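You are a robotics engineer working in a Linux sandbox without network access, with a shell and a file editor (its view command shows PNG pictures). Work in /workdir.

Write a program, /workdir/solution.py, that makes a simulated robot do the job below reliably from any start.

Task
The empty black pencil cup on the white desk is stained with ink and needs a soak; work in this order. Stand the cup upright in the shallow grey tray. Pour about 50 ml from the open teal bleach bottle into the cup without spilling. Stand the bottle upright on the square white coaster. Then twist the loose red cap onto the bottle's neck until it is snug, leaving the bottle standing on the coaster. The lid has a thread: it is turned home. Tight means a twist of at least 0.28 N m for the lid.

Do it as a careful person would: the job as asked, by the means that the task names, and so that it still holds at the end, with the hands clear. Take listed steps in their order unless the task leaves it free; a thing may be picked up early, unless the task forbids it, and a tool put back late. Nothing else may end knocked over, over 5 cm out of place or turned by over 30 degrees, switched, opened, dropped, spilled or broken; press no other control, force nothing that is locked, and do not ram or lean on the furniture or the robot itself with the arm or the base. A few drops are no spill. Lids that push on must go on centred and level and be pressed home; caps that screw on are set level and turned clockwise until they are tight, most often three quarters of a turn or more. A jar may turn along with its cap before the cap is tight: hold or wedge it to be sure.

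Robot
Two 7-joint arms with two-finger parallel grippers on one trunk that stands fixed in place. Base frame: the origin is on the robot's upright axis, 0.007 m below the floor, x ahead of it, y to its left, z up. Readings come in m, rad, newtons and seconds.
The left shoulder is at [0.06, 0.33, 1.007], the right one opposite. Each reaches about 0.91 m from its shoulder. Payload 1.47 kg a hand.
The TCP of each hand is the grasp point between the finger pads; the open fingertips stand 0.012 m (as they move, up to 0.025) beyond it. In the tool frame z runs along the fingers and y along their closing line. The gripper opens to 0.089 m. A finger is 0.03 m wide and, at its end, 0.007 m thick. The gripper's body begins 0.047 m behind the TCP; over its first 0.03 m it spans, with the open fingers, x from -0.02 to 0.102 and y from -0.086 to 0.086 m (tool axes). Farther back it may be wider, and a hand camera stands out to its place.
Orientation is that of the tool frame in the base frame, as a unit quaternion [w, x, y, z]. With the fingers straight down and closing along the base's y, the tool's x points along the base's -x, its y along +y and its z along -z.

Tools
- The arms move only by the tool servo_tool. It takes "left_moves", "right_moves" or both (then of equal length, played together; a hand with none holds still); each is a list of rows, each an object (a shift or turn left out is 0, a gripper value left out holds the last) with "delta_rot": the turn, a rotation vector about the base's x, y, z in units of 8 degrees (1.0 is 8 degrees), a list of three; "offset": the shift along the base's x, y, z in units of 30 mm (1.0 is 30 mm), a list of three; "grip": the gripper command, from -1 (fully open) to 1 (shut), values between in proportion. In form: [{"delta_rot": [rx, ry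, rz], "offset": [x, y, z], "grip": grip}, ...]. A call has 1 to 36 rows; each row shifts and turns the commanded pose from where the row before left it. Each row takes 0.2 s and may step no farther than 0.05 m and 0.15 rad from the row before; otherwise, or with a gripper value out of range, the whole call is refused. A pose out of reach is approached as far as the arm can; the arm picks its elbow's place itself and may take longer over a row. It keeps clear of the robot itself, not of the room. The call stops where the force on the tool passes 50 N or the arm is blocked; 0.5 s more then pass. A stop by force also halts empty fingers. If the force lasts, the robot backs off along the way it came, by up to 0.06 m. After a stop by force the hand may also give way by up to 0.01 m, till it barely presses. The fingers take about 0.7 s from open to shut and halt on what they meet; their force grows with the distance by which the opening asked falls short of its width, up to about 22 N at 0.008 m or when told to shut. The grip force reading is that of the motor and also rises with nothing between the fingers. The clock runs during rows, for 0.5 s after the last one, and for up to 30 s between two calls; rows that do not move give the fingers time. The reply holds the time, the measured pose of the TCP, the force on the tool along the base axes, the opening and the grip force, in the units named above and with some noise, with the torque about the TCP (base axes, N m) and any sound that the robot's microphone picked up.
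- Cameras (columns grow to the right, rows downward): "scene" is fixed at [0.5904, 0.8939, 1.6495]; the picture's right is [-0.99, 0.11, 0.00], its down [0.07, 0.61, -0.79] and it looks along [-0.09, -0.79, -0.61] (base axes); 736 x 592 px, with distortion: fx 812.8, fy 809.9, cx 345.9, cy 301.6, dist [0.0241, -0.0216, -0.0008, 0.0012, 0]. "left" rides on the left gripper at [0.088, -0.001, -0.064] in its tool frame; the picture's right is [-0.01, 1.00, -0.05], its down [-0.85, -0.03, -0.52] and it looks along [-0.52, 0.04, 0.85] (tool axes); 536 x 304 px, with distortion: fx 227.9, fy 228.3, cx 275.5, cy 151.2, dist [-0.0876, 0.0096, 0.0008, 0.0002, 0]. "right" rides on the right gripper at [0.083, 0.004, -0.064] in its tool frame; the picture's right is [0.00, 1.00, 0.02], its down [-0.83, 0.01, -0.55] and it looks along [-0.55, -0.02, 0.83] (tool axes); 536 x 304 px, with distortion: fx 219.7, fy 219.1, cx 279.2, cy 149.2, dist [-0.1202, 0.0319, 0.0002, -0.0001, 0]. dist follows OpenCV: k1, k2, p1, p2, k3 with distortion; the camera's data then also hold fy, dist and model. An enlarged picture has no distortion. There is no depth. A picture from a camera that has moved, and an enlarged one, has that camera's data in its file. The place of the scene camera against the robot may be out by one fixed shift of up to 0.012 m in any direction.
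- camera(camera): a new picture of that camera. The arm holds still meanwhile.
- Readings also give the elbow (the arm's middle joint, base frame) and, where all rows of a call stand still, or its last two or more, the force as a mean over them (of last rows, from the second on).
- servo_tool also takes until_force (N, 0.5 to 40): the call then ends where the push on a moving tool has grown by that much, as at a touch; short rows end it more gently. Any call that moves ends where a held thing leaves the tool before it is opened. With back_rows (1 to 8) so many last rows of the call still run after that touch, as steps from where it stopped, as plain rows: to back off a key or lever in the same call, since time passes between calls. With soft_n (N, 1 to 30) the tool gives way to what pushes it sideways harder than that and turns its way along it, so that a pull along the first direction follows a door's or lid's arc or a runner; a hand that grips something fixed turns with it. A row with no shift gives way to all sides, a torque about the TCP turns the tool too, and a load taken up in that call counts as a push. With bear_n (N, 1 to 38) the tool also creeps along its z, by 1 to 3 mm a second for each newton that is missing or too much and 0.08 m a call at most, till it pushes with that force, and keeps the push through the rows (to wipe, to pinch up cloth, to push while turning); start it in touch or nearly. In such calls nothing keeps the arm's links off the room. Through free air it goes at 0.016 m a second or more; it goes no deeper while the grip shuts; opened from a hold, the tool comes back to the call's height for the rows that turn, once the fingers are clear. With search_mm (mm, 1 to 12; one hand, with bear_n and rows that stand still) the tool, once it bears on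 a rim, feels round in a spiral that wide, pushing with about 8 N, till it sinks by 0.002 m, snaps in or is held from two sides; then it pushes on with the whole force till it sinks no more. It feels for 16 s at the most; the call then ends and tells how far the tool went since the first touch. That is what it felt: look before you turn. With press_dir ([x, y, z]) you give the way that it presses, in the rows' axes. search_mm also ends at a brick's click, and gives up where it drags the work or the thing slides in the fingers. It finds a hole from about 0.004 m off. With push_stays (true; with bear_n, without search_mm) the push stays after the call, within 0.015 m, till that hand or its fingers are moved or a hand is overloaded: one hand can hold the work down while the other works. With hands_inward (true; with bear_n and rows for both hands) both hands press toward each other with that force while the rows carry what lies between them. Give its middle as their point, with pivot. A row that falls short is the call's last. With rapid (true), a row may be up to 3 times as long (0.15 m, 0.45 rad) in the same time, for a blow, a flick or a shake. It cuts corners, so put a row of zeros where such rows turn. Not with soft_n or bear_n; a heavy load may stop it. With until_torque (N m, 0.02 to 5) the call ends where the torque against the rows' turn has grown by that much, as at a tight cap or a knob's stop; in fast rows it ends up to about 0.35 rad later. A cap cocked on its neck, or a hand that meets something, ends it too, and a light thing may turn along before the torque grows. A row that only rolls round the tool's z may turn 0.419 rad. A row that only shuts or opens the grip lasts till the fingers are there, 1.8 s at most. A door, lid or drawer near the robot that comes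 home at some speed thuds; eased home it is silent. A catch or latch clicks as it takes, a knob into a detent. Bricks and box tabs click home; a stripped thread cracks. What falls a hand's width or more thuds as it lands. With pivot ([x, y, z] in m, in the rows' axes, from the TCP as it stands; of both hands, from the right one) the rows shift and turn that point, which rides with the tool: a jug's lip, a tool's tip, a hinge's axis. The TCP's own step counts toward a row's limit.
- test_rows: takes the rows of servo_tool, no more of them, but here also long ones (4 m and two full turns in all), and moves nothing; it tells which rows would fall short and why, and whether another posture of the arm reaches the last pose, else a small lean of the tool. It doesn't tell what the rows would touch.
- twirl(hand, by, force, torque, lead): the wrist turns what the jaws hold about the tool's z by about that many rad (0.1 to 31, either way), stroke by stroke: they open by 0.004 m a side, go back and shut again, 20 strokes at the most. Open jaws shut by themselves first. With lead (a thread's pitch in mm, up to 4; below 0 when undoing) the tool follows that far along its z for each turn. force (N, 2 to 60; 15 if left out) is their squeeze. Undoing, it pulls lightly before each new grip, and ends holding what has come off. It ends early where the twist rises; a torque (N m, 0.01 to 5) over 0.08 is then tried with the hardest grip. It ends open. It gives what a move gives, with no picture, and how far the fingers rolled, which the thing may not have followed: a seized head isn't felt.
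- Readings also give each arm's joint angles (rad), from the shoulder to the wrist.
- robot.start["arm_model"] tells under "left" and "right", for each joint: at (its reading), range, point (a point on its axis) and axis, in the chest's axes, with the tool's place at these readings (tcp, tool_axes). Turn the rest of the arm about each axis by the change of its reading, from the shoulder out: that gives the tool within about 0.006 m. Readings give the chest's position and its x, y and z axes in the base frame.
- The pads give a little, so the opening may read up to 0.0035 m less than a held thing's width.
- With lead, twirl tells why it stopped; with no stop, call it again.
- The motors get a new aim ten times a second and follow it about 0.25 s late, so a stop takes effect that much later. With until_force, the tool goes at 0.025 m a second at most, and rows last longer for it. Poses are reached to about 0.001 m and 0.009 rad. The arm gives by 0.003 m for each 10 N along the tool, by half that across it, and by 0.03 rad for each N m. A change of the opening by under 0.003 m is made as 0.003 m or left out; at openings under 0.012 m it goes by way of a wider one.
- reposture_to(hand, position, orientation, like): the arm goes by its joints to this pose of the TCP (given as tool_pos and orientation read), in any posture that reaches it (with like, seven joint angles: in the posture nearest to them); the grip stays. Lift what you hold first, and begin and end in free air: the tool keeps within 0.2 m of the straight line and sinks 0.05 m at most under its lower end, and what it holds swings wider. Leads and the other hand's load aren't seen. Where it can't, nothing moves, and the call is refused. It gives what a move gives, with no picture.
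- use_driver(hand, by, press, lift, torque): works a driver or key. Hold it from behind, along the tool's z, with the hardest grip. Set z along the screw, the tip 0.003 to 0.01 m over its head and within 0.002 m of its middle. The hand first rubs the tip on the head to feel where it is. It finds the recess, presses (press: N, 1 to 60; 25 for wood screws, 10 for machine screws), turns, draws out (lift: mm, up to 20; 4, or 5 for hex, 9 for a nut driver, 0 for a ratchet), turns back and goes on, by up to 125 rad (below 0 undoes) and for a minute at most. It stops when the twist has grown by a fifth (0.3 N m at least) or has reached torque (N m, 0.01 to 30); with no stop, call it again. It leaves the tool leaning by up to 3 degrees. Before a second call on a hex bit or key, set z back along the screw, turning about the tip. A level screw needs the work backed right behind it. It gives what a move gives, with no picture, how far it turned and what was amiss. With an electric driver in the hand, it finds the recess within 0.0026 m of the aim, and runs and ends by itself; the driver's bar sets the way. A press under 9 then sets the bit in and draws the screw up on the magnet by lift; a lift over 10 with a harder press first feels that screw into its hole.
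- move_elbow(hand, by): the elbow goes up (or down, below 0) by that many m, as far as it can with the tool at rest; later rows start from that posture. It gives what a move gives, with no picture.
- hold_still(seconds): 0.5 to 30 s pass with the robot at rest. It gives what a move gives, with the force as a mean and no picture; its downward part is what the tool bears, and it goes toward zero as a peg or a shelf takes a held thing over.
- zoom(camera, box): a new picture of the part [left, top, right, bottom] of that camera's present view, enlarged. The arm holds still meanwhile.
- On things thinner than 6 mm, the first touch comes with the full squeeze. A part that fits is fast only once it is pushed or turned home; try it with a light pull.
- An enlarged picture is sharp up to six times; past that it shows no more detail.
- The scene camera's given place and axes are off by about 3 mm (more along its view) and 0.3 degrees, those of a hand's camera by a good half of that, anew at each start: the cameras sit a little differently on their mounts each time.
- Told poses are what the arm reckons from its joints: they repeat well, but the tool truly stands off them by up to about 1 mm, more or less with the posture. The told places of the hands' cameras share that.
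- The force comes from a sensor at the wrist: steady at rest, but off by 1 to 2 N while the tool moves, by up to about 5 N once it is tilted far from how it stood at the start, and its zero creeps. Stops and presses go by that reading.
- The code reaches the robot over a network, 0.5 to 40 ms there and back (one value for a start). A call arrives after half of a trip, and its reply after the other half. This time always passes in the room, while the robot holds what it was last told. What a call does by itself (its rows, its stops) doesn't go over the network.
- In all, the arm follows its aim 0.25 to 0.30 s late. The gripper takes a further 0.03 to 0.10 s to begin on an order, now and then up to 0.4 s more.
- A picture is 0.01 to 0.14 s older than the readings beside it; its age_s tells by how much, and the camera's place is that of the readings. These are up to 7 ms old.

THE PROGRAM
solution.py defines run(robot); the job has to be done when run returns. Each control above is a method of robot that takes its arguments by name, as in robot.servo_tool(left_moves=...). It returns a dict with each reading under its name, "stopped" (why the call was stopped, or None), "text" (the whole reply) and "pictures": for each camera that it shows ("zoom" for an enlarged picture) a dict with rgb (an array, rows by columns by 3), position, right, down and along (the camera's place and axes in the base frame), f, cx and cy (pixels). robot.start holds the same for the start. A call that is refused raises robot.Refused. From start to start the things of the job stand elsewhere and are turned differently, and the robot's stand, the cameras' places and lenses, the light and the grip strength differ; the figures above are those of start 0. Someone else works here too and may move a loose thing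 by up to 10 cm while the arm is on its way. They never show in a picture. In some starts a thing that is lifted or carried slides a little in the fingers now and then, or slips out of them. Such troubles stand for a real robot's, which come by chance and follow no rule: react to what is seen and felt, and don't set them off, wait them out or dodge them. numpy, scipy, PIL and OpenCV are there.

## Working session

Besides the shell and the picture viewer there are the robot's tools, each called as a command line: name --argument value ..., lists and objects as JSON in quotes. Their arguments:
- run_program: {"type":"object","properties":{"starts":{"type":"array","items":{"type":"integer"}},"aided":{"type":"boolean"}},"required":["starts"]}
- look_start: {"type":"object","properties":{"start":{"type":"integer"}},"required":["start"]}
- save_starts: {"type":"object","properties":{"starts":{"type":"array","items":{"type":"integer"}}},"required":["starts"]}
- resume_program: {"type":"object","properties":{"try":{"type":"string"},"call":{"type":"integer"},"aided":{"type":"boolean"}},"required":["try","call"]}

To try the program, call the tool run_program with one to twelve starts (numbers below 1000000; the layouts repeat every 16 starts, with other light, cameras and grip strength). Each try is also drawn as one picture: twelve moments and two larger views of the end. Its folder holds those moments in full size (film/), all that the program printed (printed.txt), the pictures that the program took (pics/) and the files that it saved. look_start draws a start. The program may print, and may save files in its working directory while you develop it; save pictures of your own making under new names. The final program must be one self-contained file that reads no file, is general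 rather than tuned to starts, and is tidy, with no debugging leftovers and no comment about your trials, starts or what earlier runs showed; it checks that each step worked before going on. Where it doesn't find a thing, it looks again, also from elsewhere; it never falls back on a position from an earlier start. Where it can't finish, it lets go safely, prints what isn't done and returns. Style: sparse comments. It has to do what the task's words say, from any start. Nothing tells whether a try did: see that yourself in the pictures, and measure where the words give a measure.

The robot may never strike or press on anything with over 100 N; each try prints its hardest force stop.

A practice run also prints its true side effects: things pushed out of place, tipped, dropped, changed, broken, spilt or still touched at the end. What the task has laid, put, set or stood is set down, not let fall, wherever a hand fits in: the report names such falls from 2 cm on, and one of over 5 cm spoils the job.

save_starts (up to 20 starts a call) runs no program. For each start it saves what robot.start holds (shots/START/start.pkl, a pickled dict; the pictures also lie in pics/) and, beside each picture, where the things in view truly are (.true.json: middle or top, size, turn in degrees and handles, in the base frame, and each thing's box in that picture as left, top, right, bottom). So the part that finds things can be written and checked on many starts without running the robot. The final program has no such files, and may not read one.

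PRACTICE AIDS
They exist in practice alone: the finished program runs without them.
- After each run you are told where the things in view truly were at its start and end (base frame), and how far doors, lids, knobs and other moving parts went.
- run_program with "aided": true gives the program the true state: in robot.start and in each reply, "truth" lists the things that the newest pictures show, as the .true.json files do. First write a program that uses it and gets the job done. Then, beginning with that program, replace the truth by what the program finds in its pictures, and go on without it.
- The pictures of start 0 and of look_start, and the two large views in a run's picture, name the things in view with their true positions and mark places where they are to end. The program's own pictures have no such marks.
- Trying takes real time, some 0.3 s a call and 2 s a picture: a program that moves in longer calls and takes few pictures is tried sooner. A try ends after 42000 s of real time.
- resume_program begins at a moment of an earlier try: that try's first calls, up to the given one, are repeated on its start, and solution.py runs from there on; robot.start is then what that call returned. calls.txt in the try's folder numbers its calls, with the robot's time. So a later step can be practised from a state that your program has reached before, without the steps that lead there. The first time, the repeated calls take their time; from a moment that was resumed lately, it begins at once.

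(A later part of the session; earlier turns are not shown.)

run_program --starts '[1008,1009,1010,1011,1012,1013,1014,1015,1016,1020,1022,1023]' --aided false

```text
start 1008: the program ran to its end; ended at 310 s after 253 calls; force stops 0; side effects: none; picture: runs/041_start1008/film.png
truly, at the start (base frame, m): pencil cup middle [0.822, 0.175, 0.804], turned -99.0 degrees; stone tray middle [0.621, 0.104, 0.767], turned -94.0 degrees; bleach bottle middle [0.615, -0.082, 0.888], turned -21.0 degrees; transfer coaster middle [0.593, -0.177, 0.76], turned -103.0 degrees
truly, at the end (base frame, m): pencil cup middle [0.62, 0.106, 0.808], turned -111.0 degrees; stone tray middle [0.621, 0.104, 0.767], turned -94.0 degrees; bleach bottle middle [0.593, -0.177, 0.895], turned -25.0 degrees; transfer coaster middle [0.594, -0.177, 0.76], turned -103.0 degrees; lid middle [0.593, -0.177, 1.016], turned -23.0 degrees; cd player stop button middle [0.74, -0.03, 0.86], slid to -0.0 (shut 0.0, open 0.003); book middle [0.622, -0.371, 0.761], turned -104.0 degrees; cd player skip button middle [0.747, 0.053, 0.86], slid to -0.0 (shut 0.0, open 0.003); cd player play button middle [0.749, 0.079, 0.86], slid to -0.0 (shut 0.0, open 0.003); book middle [0.702, -0.383, 0.791], turned -102.0 degrees; book middle [0.689, -0.39, 0.775], turned -112.0 degrees; cd player lid middle [0.826, 0.013, 0.887], turned to -0.0 degrees (shut 0.0, open 85.0); cd player middle [0.813, 0.014, 0.813], turned -95.0 degrees
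truly, parts that move: cd player stop button slides from 0 (shut) to 3 (open) mm: -0 at the start, -0 to -0 on the way, -0 at the end; cd player skip button slides from 0 (shut) to 3 (open) mm: -0 at the start, -0 to -0 on the way, -0 at the end; cd player lid turns from 0 (shut) to 85 (open) degrees: -0 at the start, -0 to -0 on the way, -0 at the end; cd player play button slides from 0 (shut) to 3 (open) mm: -0 at the start, -0 to -0 on the way, -0 at the end; desk lamp power switch turns from 0 (shut) to 50 (open) degrees: -0 at the start, -0 to -0 on the way, -0 at the end; desk drawer slides from 0 (shut) to 300 (open) mm: 0 at the start, 0 to 0 on the way, 0 at the end; soap dispenser pump slides from 0 (shut) to 13 (open) mm: -0 at the start, -0 to -0 on the way, -0 at the end; alarm clock hour button slides from 0 (shut) to 3 (open) mm: -0 at the start, -0 to -0 on the way, -0 at the end
Setback: the left arm did not arrive (stopped in row 8 (left hand): the held thing left the tool; the commanded pose is now the measured one).
Done: the cup holds about 49 ml.

start 1009: the program ran to its end; ended at 243 s after 209 calls; force stops 0; side effects: none; picture: runs/041_start1009/film.png
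truly, at the start (base frame, m): pencil cup middle [0.768, 0.247, 0.793], turned -76.0 degrees; stone tray middle [0.589, 0.226, 0.755], turned 101.0 degrees; bleach bottle middle [0.614, 0.012, 0.877], turned 174.0 degrees; transfer coaster middle [0.619, -0.139, 0.749], turned -67.0 degrees
truly, at the end (base frame, m): pencil cup middle [0.586, 0.23, 0.797], turned -78.0 degrees; stone tray middle [0.589, 0.226, 0.755], turned 101.0 degrees; bleach bottle middle [0.619, -0.138, 0.884], turned 165.0 degrees; transfer coaster middle [0.619, -0.139, 0.749], turned -67.0 degrees; lid middle [0.619, -0.138, 1.005], turned 91.0 degrees; cd player stop button middle [0.732, 0.033, 0.849], slid to -0.0 (shut 0.0, open 0.003); book middle [0.648, -0.311, 0.749], turned -83.0 degrees; book middle [0.727, -0.294, 0.779], turned -81.0 degrees; cd player skip button middle [0.724, 0.117, 0.849], slid to -0.0 (shut 0.0, open 0.003); book middle [0.718, -0.304, 0.763], turned -91.0 degrees; cd player play button middle [0.722, 0.143, 0.849], slid to -0.0 (shut 0.0, open 0.003); cd player middle [0.796, 0.089, 0.802], turned -85.0 degrees; cd player lid middle [0.809, 0.09, 0.875], turned to -0.0 degrees (shut 0.0, open 85.0)
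truly, parts that move: cd player stop button slides from 0 (shut) to 3 (open) mm: -0 at the start, -0 to -0 on the way, -0 at the end; cd player skip button slides from 0 (shut) to 3 (open) mm: -0 at the start, -0 to -0 on the way, -0 at the end; cd player lid turns from 0 (shut) to 85 (open) degrees: -0 at the start, -0 to -0 on the way, -0 at the end; cd player play button slides from 0 (shut) to 3 (open) mm: -0 at the start, -0 to -0 on the way, -0 at the end; desk lamp power switch turns from 0 (shut) to 50 (open) degrees: -0 at the start, -0 to -0 on the way, -0 at the end; desk drawer slides from 0 (shut) to 300 (open) mm: 0 at the start, 0 to 0 on the way, 0 at the end; soap dispenser pump slides from 0 (shut) to 13 (open) mm: -0 at the start, -0 to -0 on the way, -0 at the end; shampoo pump bottle pump slides from 0 (shut) to 13 (open) mm: -0 at the start, -0 to -0 on the way, -0 at the end
Done: the cup holds about 48 ml.

start 1010: the program ran to its end; ended at 260 s after 213 calls; force stops 0; side effects: none; picture: runs/041_start1010/film.png
truly, at the start (base frame, m): pencil cup middle [0.825, 0.224, 0.807], turned -89.0 degrees; stone tray middle [0.634, 0.159, 0.77], turned -90.0 degrees; bleach bottle middle [0.602, -0.031, 0.891], turned -66.0 degrees; transfer coaster middle [0.677, -0.143, 0.763], turned 90.0 degrees
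truly, at the end (base frame, m): pencil cup middle [0.632, 0.162, 0.811], turned -84.0 degrees; stone tray middle [0.634, 0.159, 0.77], turned -90.0 degrees; bleach bottle middle [0.671, -0.143, 0.898], turned -19.0 degrees; transfer coaster middle [0.677, -0.144, 0.763], turned 90.0 degrees; lid middle [0.671, -0.143, 1.019], turned 26.0 degrees; cd player stop button middle [0.766, 0.019, 0.863], slid to -0.0 (shut 0.0, open 0.003); book middle [0.675, -0.335, 0.764], turned -84.0 degrees; cd player skip button middle [0.765, 0.103, 0.863], slid to -0.0 (shut 0.0, open 0.003); book middle [0.754, -0.32, 0.794], turned -82.0 degrees; book middle [0.745, -0.33, 0.778], turned -92.0 degrees; cd player play button middle [0.765, 0.129, 0.863], slid to -0.0 (shut 0.0, open 0.003); cd player lid middle [0.848, 0.07, 0.89], turned to -0.0 degrees (shut 0.0, open 85.0); cd player middle [0.835, 0.07, 0.816], turned -89.0 degrees
truly, parts that move: cd player stop button slides from 0 (shut) to 3 (open) mm: -0 at the start, -0 to -0 on the way, -0 at the end; cd player skip button slides from 0 (shut) to 3 (open) mm: -0 at the start, -0 to -0 on the way, -0 at the end; cd player play button slides from 0 (shut) to 3 (open) mm: -0 at the start, -0 to -0 on the way, -0 at the end; cd player lid turns from 0 (shut) to 85 (open) degrees: -0 at the start, -0 to -0 on the way, -0 at the end; desk lamp power switch turns from 0 (shut) to 50 (open) degrees: -0 at the start, -0 to -0 on the way, -0 at the end; desk drawer slides from 0 (shut) to 300 (open) mm: 0 at the start, 0 to 0 on the way, 0 at the end; soap dispenser pump slides from 0 (shut) to 13 (open) mm: -0 at the start, -0 to -0 on the way, -0 at the end; shampoo pump bottle pump slides from 0 (shut) to 13 (open) mm: -0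 at the start, -0 to -0 on the way, -0 at the end
Done: the cup holds about 47 ml.

start 1011: the program ran to its end; ended at 259 s after 215 calls; force stops 0; side effects: none; picture: runs/041_start1011/film.png
truly, at the start (base frame, m): pencil cup middle [0.82, 0.165, 0.791], turned -84.0 degrees; stone tray middle [0.648, 0.145, 0.753], turned -85.0 degrees; bleach bottle middle [0.605, -0.073, 0.874], turned -142.0 degrees; transfer coaster middle [0.656, -0.195, 0.746], turned 163.0 degrees
truly, at the end (base frame, m): pencil cup middle [0.647, 0.149, 0.795], turned -89.0 degrees; stone tray middle [0.648, 0.145, 0.753], turned -85.0 degrees; bleach bottle middle [0.655, -0.194, 0.881], turned 164.0 degrees; transfer coaster middle [0.656, -0.195, 0.746], turned 163.0 degrees; lid middle [0.655, -0.194, 1.003], turned -2.0 degrees; cd player stop button middle [0.757, -0.038, 0.847], slid to -0.0 (shut 0.0, open 0.003); book middle [0.651, -0.395, 0.747], turned -83.0 degrees; cd player skip button middle [0.763, 0.046, 0.847], slid to -0.0 (shut 0.0, open 0.003); book middle [0.73, -0.378, 0.777], turned -81.0 degrees; book middle [0.721, -0.389, 0.761], turned -91.0 degrees; cd player play button middle [0.765, 0.072, 0.847], slid to -0.0 (shut 0.0, open 0.003); cd player lid middle [0.843, 0.006, 0.873], turned to -0.0 degrees (shut 0.0, open 85.0); cd player middle [0.83, 0.007, 0.799], turned -94.0 degrees
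truly, parts that move: cd player stop button slides from 0 (shut) to 3 (open) mm: -0 at the start, -0 to -0 on the way, -0 at the end; cd player skip button slides from 0 (shut) to 3 (open) mm: -0 at the start, -0 to -0 on the way, -0 at the end; cd player play button slides from 0 (shut) to 3 (open) mm: -0 at the start, -0 to -0 on the way, -0 at the end; cd player lid turns from 0 (shut) to 85 (open) degrees: -0 at the start, -0 to -0 on the way, -0 at the end; desk lamp power switch turns from 0 (shut) to 50 (open) degrees: -0 at the start, -0 to -0 on the way, -0 at the end; desk drawer slides from 0 (shut) to 300 (open) mm: 0 at the start, 0 to 0 on the way, 0 at the end; soap dispenser pump slides from 0 (shut) to 13 (open) mm: -0 at the start, -0 to -0 on the way, -0 at the end; shampoo pump bottle pump slides from 0 (shut) to 13 (open) mm: -0 at the start, -0 to -0 on the way, -0 at the end
Done: the cup holds about 49 ml.

start 1012: the program ran to its end; ended at 282 s after 241 calls; force stops 0; side effects: none; picture: runs/041_start1012/film.png
truly, at the start (base frame, m): pencil cup middle [0.784, 0.159, 0.805], turned -104.0 degrees; stone tray middle [0.601, 0.097, 0.768], turned -88.0 degrees; bleach bottle middle [0.58, -0.079, 0.889], turned 93.0 degrees; transfer coaster middle [0.587, -0.185, 0.761], turned -90.0 degrees
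truly, at the end (base frame, m): pencil cup middle [0.601, 0.099, 0.809], turned -98.0 degrees; stone tray middle [0.601, 0.097, 0.768], turned -88.0 degrees; bleach bottle middle [0.587, -0.185, 0.896], turned 155.0 degrees; transfer coaster middle [0.587, -0.185, 0.761], turned -90.0 degrees; lid middle [0.587, -0.185, 1.017], turned -50.0 degrees; cd player stop button middle [0.709, -0.047, 0.861], slid to -0.0 (shut 0.0, open 0.003); book middle [0.599, -0.37, 0.762], turned -101.0 degrees; cd player skip button middle [0.714, 0.037, 0.861], slid to -0.0 (shut 0.0, open 0.003); cd player play button middle [0.715, 0.063, 0.861], slid to -0.0 (shut 0.0, open 0.003); book middle [0.679, -0.378, 0.792], turned -99.0 degrees; book middle [0.667, -0.386, 0.776], turned -109.0 degrees; cd player lid middle [0.794, -0.002, 0.888], turned to -0.0 degrees (shut 0.0, open 85.0); cd player middle [0.781, -0.001, 0.814], turned -93.0 degrees
truly, parts that move: cd player stop button slides from 0 (shut) to 3 (open) mm: -0 at the start, -0 to -0 on the way, -0 at the end; cd player skip button slides from 0 (shut) to 3 (open) mm: -0 at the start, -0 to -0 on the way, -0 at the end; cd player lid turns from 0 (shut) to 85 (open) degrees: -0 at the start, -0 to -0 on the way, -0 at the end; cd player play button slides from 0 (shut) to 3 (open) mm: -0 at the start, -0 to -0 on the way, -0 at the end; desk lamp power switch turns from 0 (shut) to 50 (open) degrees: -0 at the start, -0 to -0 on the way, -0 at the end; desk drawer slides from 0 (shut) to 300 (open) mm: 0 at the start, 0 to 0 on the way, 0 at the end; soap dispenser pump slides from 0 (shut) to 13 (open) mm: -0 at the start, -0 to -0 on the way, -0 at the end; alarm clock hour button slides from 0 (shut) to 3 (open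) mm: -0 at the start, -0 to -0 on the way, -0 at the end
Done: the cup holds about 48 ml.

start 1013: the program ran to its end; ended at 248 s after 218 calls; force stops 0; side effects: none; picture: runs/041_start1013/film.png
truly, at the start (base frame, m): pencil cup middle [0.755, 0.152, 0.797], turned -101.0 degrees; stone tray middle [0.596, 0.078, 0.759], turned -86.0 degrees; bleach bottle middle [0.545, -0.094, 0.881], turned 36.0 degrees; transfer coaster middle [0.571, -0.212, 0.753], turned -103.0 degrees
truly, at the end (base frame, m): pencil cup middle [0.597, 0.079, 0.801], turned -97.0 degrees; stone tray middle [0.596, 0.078, 0.759], turned -86.0 degrees; bleach bottle middle [0.571, -0.213, 0.888], turned -22.0 degrees; transfer coaster middle [0.571, -0.211, 0.753], turned -103.0 degrees; lid middle [0.571, -0.213, 1.009], turned 20.0 degrees; cd player stop button middle [0.712, -0.051, 0.853], slid to -0.0 (shut 0.0, open 0.003); book middle [0.6, -0.386, 0.753], turned -88.0 degrees; cd player skip button middle [0.712, 0.033, 0.853], slid to -0.0 (shut 0.0, open 0.003); book middle [0.68, -0.376, 0.783], turned -86.0 degrees; book middle [0.67, -0.386, 0.767], turned -96.0 degrees; cd player play button middle [0.712, 0.059, 0.853], slid to -0.0 (shut 0.0, open 0.003); cd player middle [0.781, 0.0, 0.806], turned -90.0 degrees; cd player lid middle [0.795, 0.0, 0.88], turned to -0.0 degrees (shut 0.0, open 85.0)
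truly, parts that move: cd player stop button slides from 0 (shut) to 3 (open) mm: -0 at the start, -0 to -0 on the way, -0 at the end; cd player skip button slides from 0 (shut) to 3 (open) mm: -0 at the start, -0 to -0 on the way, -0 at the end; cd player play button slides from 0 (shut) to 3 (open) mm: -0 at the start, -0 to -0 on the way, -0 at the end; cd player lid turns from 0 (shut) to 85 (open) degrees: -0 at the start, -0 to -0 on the way, -0 at the end; desk lamp power switch turns from 0 (shut) to 50 (open) degrees: -0 at the start, -0 to -0 on the way, -0 at the end; soap dispenser pump slides from 0 (shut) to 13 (open) mm: -0 at the start, -0 to -0 on the way, -0 at the end; desk drawer slides from 0 (shut) to 300 (open) mm: 0 at the start, 0 to 0 on the way, 0 at the end; shampoo pump bottle pump slides from 0 (shut) to 13 (open) mm: -0 at the start, -0 to -0 on the way, -0 at the end
Done: the cup holds about 48 ml.

start 1014: the program ran to its end; ended at 230 s after 183 calls; force stops 0; side effects: none; picture: runs/041_start1014/film.png
truly, at the start (base frame, m): pencil cup middle [0.827, 0.058, 0.796], turned -104.0 degrees; stone tray middle [0.619, 0.001, 0.758], turned -96.0 degrees; bleach bottle middle [0.648, -0.188, 0.88], turned -2.0 degrees; transfer coaster middle [0.575, -0.289, 0.752], turned -95.0 degrees
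truly, at the end (base frame, m): pencil cup middle [0.619, 0.003, 0.8], turned -105.0 degrees; stone tray middle [0.619, 0.001, 0.758], turned -96.0 degrees; bleach bottle middle [0.574, -0.288, 0.887], turned -25.0 degrees; transfer coaster middle [0.575, -0.289, 0.752], turned -95.0 degrees; lid middle [0.574, -0.288, 1.008], turned -68.0 degrees; cd player stop button middle [0.738, -0.134, 0.852], slid to -0.0 (shut 0.0, open 0.003); book middle [0.598, -0.468, 0.752], turned -87.0 degrees; book middle [0.678, -0.457, 0.782], turned -85.0 degrees; book middle [0.668, -0.467, 0.766], turned -95.0 degrees; cd player skip button middle [0.746, -0.05, 0.852], slid to -0.0 (shut 0.0, open 0.003); cd player play button middle [0.749, -0.024, 0.852], slid to -0.0 (shut 0.0, open 0.003); cd player middle [0.811, -0.091, 0.805], turned -96.0 degrees; cd player lid middle [0.825, -0.092, 0.879], turned to -0.0 degrees (shut 0.0, open 85.0)
truly, parts that move: cd player stop button slides from 0 (shut) to 3 (open) mm: -0 at the start, -0 to -0 on the way, -0 at the end; cd player skip button slides from 0 (shut) to 3 (open) mm: -0 at the start, -0 to -0 on the way, -0 at the end; cd player play button slides from 0 (shut) to 3 (open) mm: -0 at the start, -0 to -0 on the way, -0 at the end; cd player lid turns from 0 (shut) to 85 (open) degrees: -0 at the start, -0 to -0 on the way, -0 at the end; desk lamp power switch turns from 0 (shut) to 50 (open) degrees: -0 at the start, -0 to -0 on the way, -0 at the end; desk drawer slides from 0 (shut) to 300 (open) mm: 0 at the start, 0 to 0 on the way, 0 at the end; soap dispenser pump slides from 0 (shut) to 13 (open) mm: -0 at the start, -0 to -0 on the way, -0 at the end; alarm clock hour button slides from 0 (shut) to 3 (open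) mm: -0 at the start, -0 to -0 on the way, -0 at the end
Done: the cup holds about 50 ml.

start 1015: the program ran to its end; ended at 244 s after 195 calls; force stops 0; side effects: none; picture: runs/041_start1015/film.png
truly, at the start (base frame, m): pencil cup middle [0.776, 0.228, 0.802], turned -84.0 degrees; stone tray middle [0.599, 0.135, 0.764], turned -79.0 degrees; bleach bottle middle [0.558, -0.04, 0.886], turned 18.0 degrees; transfer coaster middle [0.638, -0.159, 0.758], turned -75.0 degrees
truly, at the end (base frame, m): pencil cup middle [0.6, 0.138, 0.806], turned -87.0 degrees; stone tray middle [0.599, 0.135, 0.764], turned -79.0 degrees; bleach bottle middle [0.64, -0.159, 0.893], turned -15.0 degrees; transfer coaster middle [0.638, -0.159, 0.758], turned -75.0 degrees; lid middle [0.64, -0.159, 1.014], turned -23.0 degrees; cd player stop button middle [0.715, 0.02, 0.858], slid to -0.0 (shut 0.0, open 0.003); book middle [0.607, -0.317, 0.758], turned -87.0 degrees; book middle [0.687, -0.306, 0.788], turned -85.0 degrees; book middle [0.677, -0.316, 0.772], turned -95.0 degrees; cd player skip button middle [0.714, 0.104, 0.858], slid to -0.0 (shut 0.0, open 0.003); cd player play button middle [0.713, 0.13, 0.858], slid to -0.0 (shut 0.0, open 0.003); cd player lid middle [0.797, 0.071, 0.885], turned to -0.0 degrees (shut 0.0, open 85.0); cd player middle [0.783, 0.071, 0.811], turned -89.0 degrees; music cd middle [0.652, -0.532, 0.771], turned -112.0 degrees
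truly, parts that move: cd player stop button slides from 0 (shut) to 3 (open) mm: -0 at the start, -0 to -0 on the way, -0 at the end; cd player skip button slides from 0 (shut) to 3 (open) mm: -0 at the start, -0 to -0 on the way, -0 at the end; cd player lid turns from 0 (shut) to 85 (open) degrees: -0 at the start, -0 to -0 on the way, -0 at the end; cd player play button slides from 0 (shut) to 3 (open) mm: -0 at the start, -0 to -0 on the way, -0 at the end; desk lamp power switch turns from 0 (shut) to 50 (open) degrees: -0 at the start, -0 to -0 on the way, -0 at the end; desk drawer slides from 0 (shut) to 300 (open) mm: 0 at the start, 0 to 0 on the way, 0 at the end; soap dispenser pump slides from 0 (shut) to 13 (open) mm: -0 at the start, -0 to -0 on the way, -0 at the end; shampoo pump bottle pump slides from 0 (shut) to 13 (open) mm: -0 at the start, -0 to -0 on the way, -0 at the end
Done: the cup holds about 53 ml.

start 1016: the program ran to its end; ended at 261 s after 207 calls; force stops 0; side effects: none; picture: runs/041_start1016/film.png
truly, at the start (base frame, m): pencil cup middle [0.791, 0.169, 0.794], turned -77.0 degrees; stone tray middle [0.61, 0.087, 0.757], turned -85.0 degrees; bleach bottle middle [0.602, -0.095, 0.878], turned -98.0 degrees; transfer coaster middle [0.691, -0.192, 0.75], turned 11.0 degrees
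truly, at the end (base frame, m): pencil cup middle [0.609, 0.093, 0.798], turned -77.0 degrees; stone tray middle [0.61, 0.087, 0.757], turned -85.0 degrees; bleach bottle middle [0.688, -0.187, 0.885], turned -13.0 degrees; transfer coaster middle [0.691, -0.192, 0.75], turned 11.0 degrees; lid middle [0.688, -0.187, 1.006], turned -41.0 degrees; cd player stop button middle [0.75, -0.043, 0.85], slid to -0.0 (shut 0.0, open 0.003); cd player skip button middle [0.742, 0.04, 0.85], slid to -0.0 (shut 0.0, open 0.003); cd player play button middle [0.74, 0.066, 0.85], slid to -0.0 (shut 0.0, open 0.003); book middle [0.7, -0.383, 0.751], turned -96.0 degrees; cd player lid middle [0.828, 0.014, 0.877], turned to -0.0 degrees (shut 0.0, open 85.0); cd player middle [0.814, 0.013, 0.803], turned -85.0 degrees; book middle [0.78, -0.384, 0.781], turned -94.0 degrees; book middle [0.769, -0.392, 0.765], turned -104.0 degrees; desk drawer middle [0.671, 0.178, 0.635], slid to 0.0 (shut 0.0, open 0.3); desk lamp middle [0.752, 0.233, 0.906], turned -85.0 degrees
truly, parts that move: cd player stop button slides from 0 (shut) to 3 (open) mm: -0 at the start, -0 to -0 on the way, -0 at the end; cd player skip button slides from 0 (shut) to 3 (open) mm: -0 at the start, -0 to -0 on the way, -0 at the end; cd player play button slides from 0 (shut) to 3 (open) mm: -0 at the start, -0 to -0 on the way, -0 at the end; cd player lid turns from 0 (shut) to 85 (open) degrees: -0 at the start, -0 to -0 on the way, -0 at the end; desk lamp power switch turns from 0 (shut) to 50 (open) degrees: -0 at the start, -0 to -0 on the way, -0 at the end; soap dispenser pump slides from 0 (shut) to 13 (open) mm: -0 at the start, -0 to -0 on the way, -0 at the end; desk drawer slides from 0 (shut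) to 300 (open) mm: 0 at the start, 0 to 0 on the way, 0 at the end; shampoo pump bottle pump slides from 0 (shut) to 13 (open) mm: -0 at the start, -0 to -0 on the way, -0 at the end
Done: the cup holds about 49 ml.

start 1020: the program ran to its end; ended at 314 s after 273 calls; force stops 0; side effects: none; picture: runs/041_start1020/film.png
truly, at the start (base frame, m): pencil cup middle [0.792, 0.247, 0.803], turned -87.0 degrees; stone tray middle [0.606, 0.221, 0.766], turned -86.0 degrees; bleach bottle middle [0.648, -0.008, 0.887], turned 112.0 degrees; transfer coaster middle [0.601, -0.135, 0.759], turned -88.0 degrees
truly, at the end (base frame, m): pencil cup middle [0.604, 0.222, 0.807], turned -94.0 degrees; stone tray middle [0.606, 0.221, 0.766], turned -86.0 degrees; bleach bottle middle [0.597, -0.136, 0.894], turned 161.0 degrees; transfer coaster middle [0.601, -0.135, 0.759], turned -88.0 degrees; lid middle [0.597, -0.136, 1.015], turned -55.0 degrees; book middle [0.634, -0.3, 0.76], turned -87.0 degrees; cd player stop button middle [0.744, 0.037, 0.859], slid to -0.0 (shut 0.0, open 0.003); book middle [0.713, -0.289, 0.79], turned -85.0 degrees; book middle [0.704, -0.299, 0.774], turned -95.0 degrees; cd player skip button middle [0.743, 0.121, 0.859], slid to -0.0 (shut 0.0, open 0.003); cd player play button middle [0.742, 0.147, 0.859], slid to -0.0 (shut 0.0, open 0.003); cd player middle [0.812, 0.087, 0.812], turned -89.0 degrees; cd player lid middle [0.825, 0.088, 0.886], turned to -0.0 degrees (shut 0.0, open 85.0)
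truly, parts that move: cd player stop button slides from 0 (shut) to 3 (open) mm: -0 at the start, -0 to -0 on the way, -0 at the end; cd player skip button slides from 0 (shut) to 3 (open) mm: -0 at the start, -0 to -0 on the way, -0 at the end; cd player lid turns from 0 (shut) to 85 (open) degrees: -0 at the start, -0 to -0 on the way, -0 at the end; cd player play button slides from 0 (shut) to 3 (open) mm: -0 at the start, -0 to -0 on the way, -0 at the end; desk lamp power switch turns from 0 (shut) to 50 (open) degrees: -0 at the start, -0 to -0 on the way, -0 at the end; desk drawer slides from 0 (shut) to 300 (open) mm: 0 at the start, 0 to 0 on the way, 0 at the end; soap dispenser pump slides from 0 (shut) to 13 (open) mm: -0 at the start, -0 to -0 on the way, -0 at the end; shampoo pump bottle pump slides from 0 (shut) to 13 (open) mm: -0 at the start, -0 to -0 on the way, -0 at the end
Done: the cup holds about 52 ml.

start 1022: the program ran to its end; ended at 365 s after 322 calls; force stops 0; side effects: none; picture: runs/041_start1022/film.png
truly, at the start (base frame, m): pencil cup middle [0.767, 0.159, 0.799], turned -77.0 degrees; stone tray middle [0.606, 0.061, 0.762], turned -84.0 degrees; bleach bottle middle [0.615, -0.103, 0.883], turned -159.0 degrees; transfer coaster middle [0.641, -0.2, 0.755], turned -76.0 degrees
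truly, at the end (base frame, m): pencil cup middle [0.605, 0.063, 0.803], turned -74.0 degrees; stone tray middle [0.606, 0.061, 0.762], turned -84.0 degrees; bleach bottle middle [0.639, -0.199, 0.89], turned 157.0 degrees; transfer coaster middle [0.642, -0.2, 0.755], turned -76.0 degrees; lid middle [0.639, -0.199, 1.011], turned -49.0 degrees; cd player stop button middle [0.739, -0.045, 0.855], slid to -0.0 (shut 0.0, open 0.003); cd player skip button middle [0.733, 0.039, 0.855], slid to -0.0 (shut 0.0, open 0.003); book middle [0.668, -0.382, 0.756], turned -73.0 degrees; cd player play button middle [0.731, 0.065, 0.855], slid to -0.0 (shut 0.0, open 0.003); book middle [0.743, -0.351, 0.786], turned -71.0 degrees; book middle [0.736, -0.363, 0.77], turned -81.0 degrees; cd player lid middle [0.818, 0.011, 0.882], turned to -0.0 degrees (shut 0.0, open 85.0); cd player middle [0.804, 0.01, 0.808], turned -86.0 degrees
truly, parts that move: cd player stop button slides from 0 (shut) to 3 (open) mm: -0 at the start, -0 to -0 on the way, -0 at the end; cd player skip button slides from 0 (shut) to 3 (open) mm: -0 at the start, -0 to -0 on the way, -0 at the end; cd player play button slides from 0 (shut) to 3 (open) mm: -0 at the start, -0 to -0 on the way, -0 at the end; cd player lid turns from 0 (shut) to 85 (open) degrees: -0 at the start, -0 to -0 on the way, -0 at the end; desk lamp power switch turns from 0 (shut) to 50 (open) degrees: -0 at the start, -0 to -0 on the way, -0 at the end; soap dispenser pump slides from 0 (shut) to 13 (open) mm: -0 at the start, -0 to -0 on the way, -0 at the end; desk drawer slides from 0 (shut) to 300 (open) mm: 0 at the start, 0 to 0 on the way, 0 at the end; shampoo pump bottle pump slides from 0 (shut) to 13 (open) mm: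 -0 at the start, -0 to -0 on the way, -0 at the end
Setback: the left arm did not arrive (stopped in row 8 (left hand): the held thing left the tool; the commanded pose is now the measured one).
Setback: the right arm did not arrive (stopped in row 4 (right hand): the held thing left the tool; the commanded pose is now the measured one).
Setback: the right arm did not arrive (out of reach).
Done: the cup holds about 47 ml.

start 1023: the program ran to its end; ended at 272 s after 227 calls; force stops 0; side effects: none; picture: runs/041_start1023/film.png
truly, at the start (base frame, m): pencil cup middle [0.801, 0.122, 0.789], turned -113.0 degrees; stone tray middle [0.613, 0.069, 0.752], turned -94.0 degrees; bleach bottle middle [0.537, -0.109, 0.873], turned -110.0 degrees; transfer coaster middle [0.533, -0.224, 0.745], turned -98.0 degrees
truly, at the end (base frame, m): pencil cup middle [0.616, 0.074, 0.793], turned -118.0 degrees; stone tray middle [0.613, 0.069, 0.752], turned -94.0 degrees; bleach bottle middle [0.531, -0.22, 0.88], turned 155.0 degrees; transfer coaster middle [0.534, -0.224, 0.745], turned -98.0 degrees; lid middle [0.531, -0.22, 1.001], turned -49.0 degrees; book middle [0.561, -0.397, 0.746], turned -94.0 degrees; cd player stop button middle [0.712, -0.077, 0.845], slid to -0.0 (shut 0.0, open 0.003); book middle [0.642, -0.396, 0.776], turned -92.0 degrees; book middle [0.631, -0.405, 0.76], turned -102.0 degrees; cd player skip button middle [0.722, 0.007, 0.845], slid to -0.0 (shut 0.0, open 0.003); cd player play button middle [0.725, 0.032, 0.845], slid to -0.0 (shut 0.0, open 0.003); cd player middle [0.786, -0.035, 0.798], turned -96.0 degrees; cd player lid middle [0.8, -0.036, 0.872], turned to -0.0 degrees (shut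 0.0, open 85.0)
truly, parts that move: cd player stop button slides from 0 (shut) to 3 (open) mm: -0 at the start, -0 to -0 on the way, -0 at the end; cd player skip button slides from 0 (shut) to 3 (open) mm: -0 at the start, -0 to -0 on the way, -0 at the end; cd player lid turns from 0 (shut) to 85 (open) degrees: -0 at the start, -0 to -0 on the way, -0 at the end; cd player play button slides from 0 (shut) to 3 (open) mm: -0 at the start, -0 to -0 on the way, -0 at the end; desk lamp power switch turns from 0 (shut) to 50 (open) degrees: -0 at the start, -0 to -0 on the way, -0 at the end; desk drawer slides from 0 (shut) to 300 (open) mm: 0 at the start, 0 to 0 on the way, 0 at the end; soap dispenser pump slides from 0 (shut) to 13 (open) mm: -0 at the start, -0 to -0 on the way, -0 at the end; shampoo pump bottle pump slides from 0 (shut) to 13 (open) mm: -0 at the start, -0 to -0 on the way, -0 at the end
Setback: the cup is no longer where it was.
Done: the cup holds about 54 ml.
```

```bash
cd /workdir; ls runs | tail -15; ls runs/041_start1008 runs/041_start1008/film | head -50; wc -l solution.py; grep -nE "open\(|pickle|truth|imwrite|\.save\(" solution.py; for d in runs/041_*; do echo "== $d"; cat $d/printed.txt; done
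```

```text
039_start73
039_start76
039_start79
041_start1008
041_start1009
041_start1010
041_start1011
041_start1012
041_start1013
041_start1014
041_start1015
041_start1016
041_start1020
041_start1022
041_start1023
runs/041_start1008:
calls.txt
film
film.png
pics
printed.txt
solution.py

runs/041_start1008/film:
00_0s.png
01_19s.png
02_39s.png
03_62s.png
04_83s.png
05_99s.png
06_119s.png
07_140s.png
08_165s.png
09_213s.png
10_261s.png
11_310s.png
1107 solution.py
== runs/041_start1008
Setback: the left arm did not arrive (stopped in row 8 (left hand): the held thing left the tool; the commanded pose is now the measured one).
Done: the cup holds about 49 ml.
== runs/041_start1009
Done: the cup holds about 48 ml.
== runs/041_start1010
Done: the cup holds about 47 ml.
== runs/041_start1011
Done: the cup holds about 49 ml.
== runs/041_start1012
Done: the cup holds about 48 ml.
== runs/041_start1013
Done: the cup holds about 48 ml.
== runs/041_start1014
Done: the cup holds about 50 ml.
== runs/041_start1015
Done: the cup holds about 53 ml.
== runs/041_start1016
Done: the cup holds about 49 ml.
== runs/041_start1020
Done: the cup holds about 52 ml.
== runs/041_start1022
Setback: the left arm did not arrive (stopped in row 8 (left hand): the held thing left the tool; the commanded pose is now the measured one).
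Setback: the right arm did not arrive (stopped in row 4 (right hand): the held thing left the tool; the commanded pose is now the measured one).
Setback: the right arm did not arrive (out of reach).
Done: the cup holds about 47 ml.
== runs/041_start1023
Setback: the cup is no longer where it was.
Done: the cup holds about 54 ml.
```

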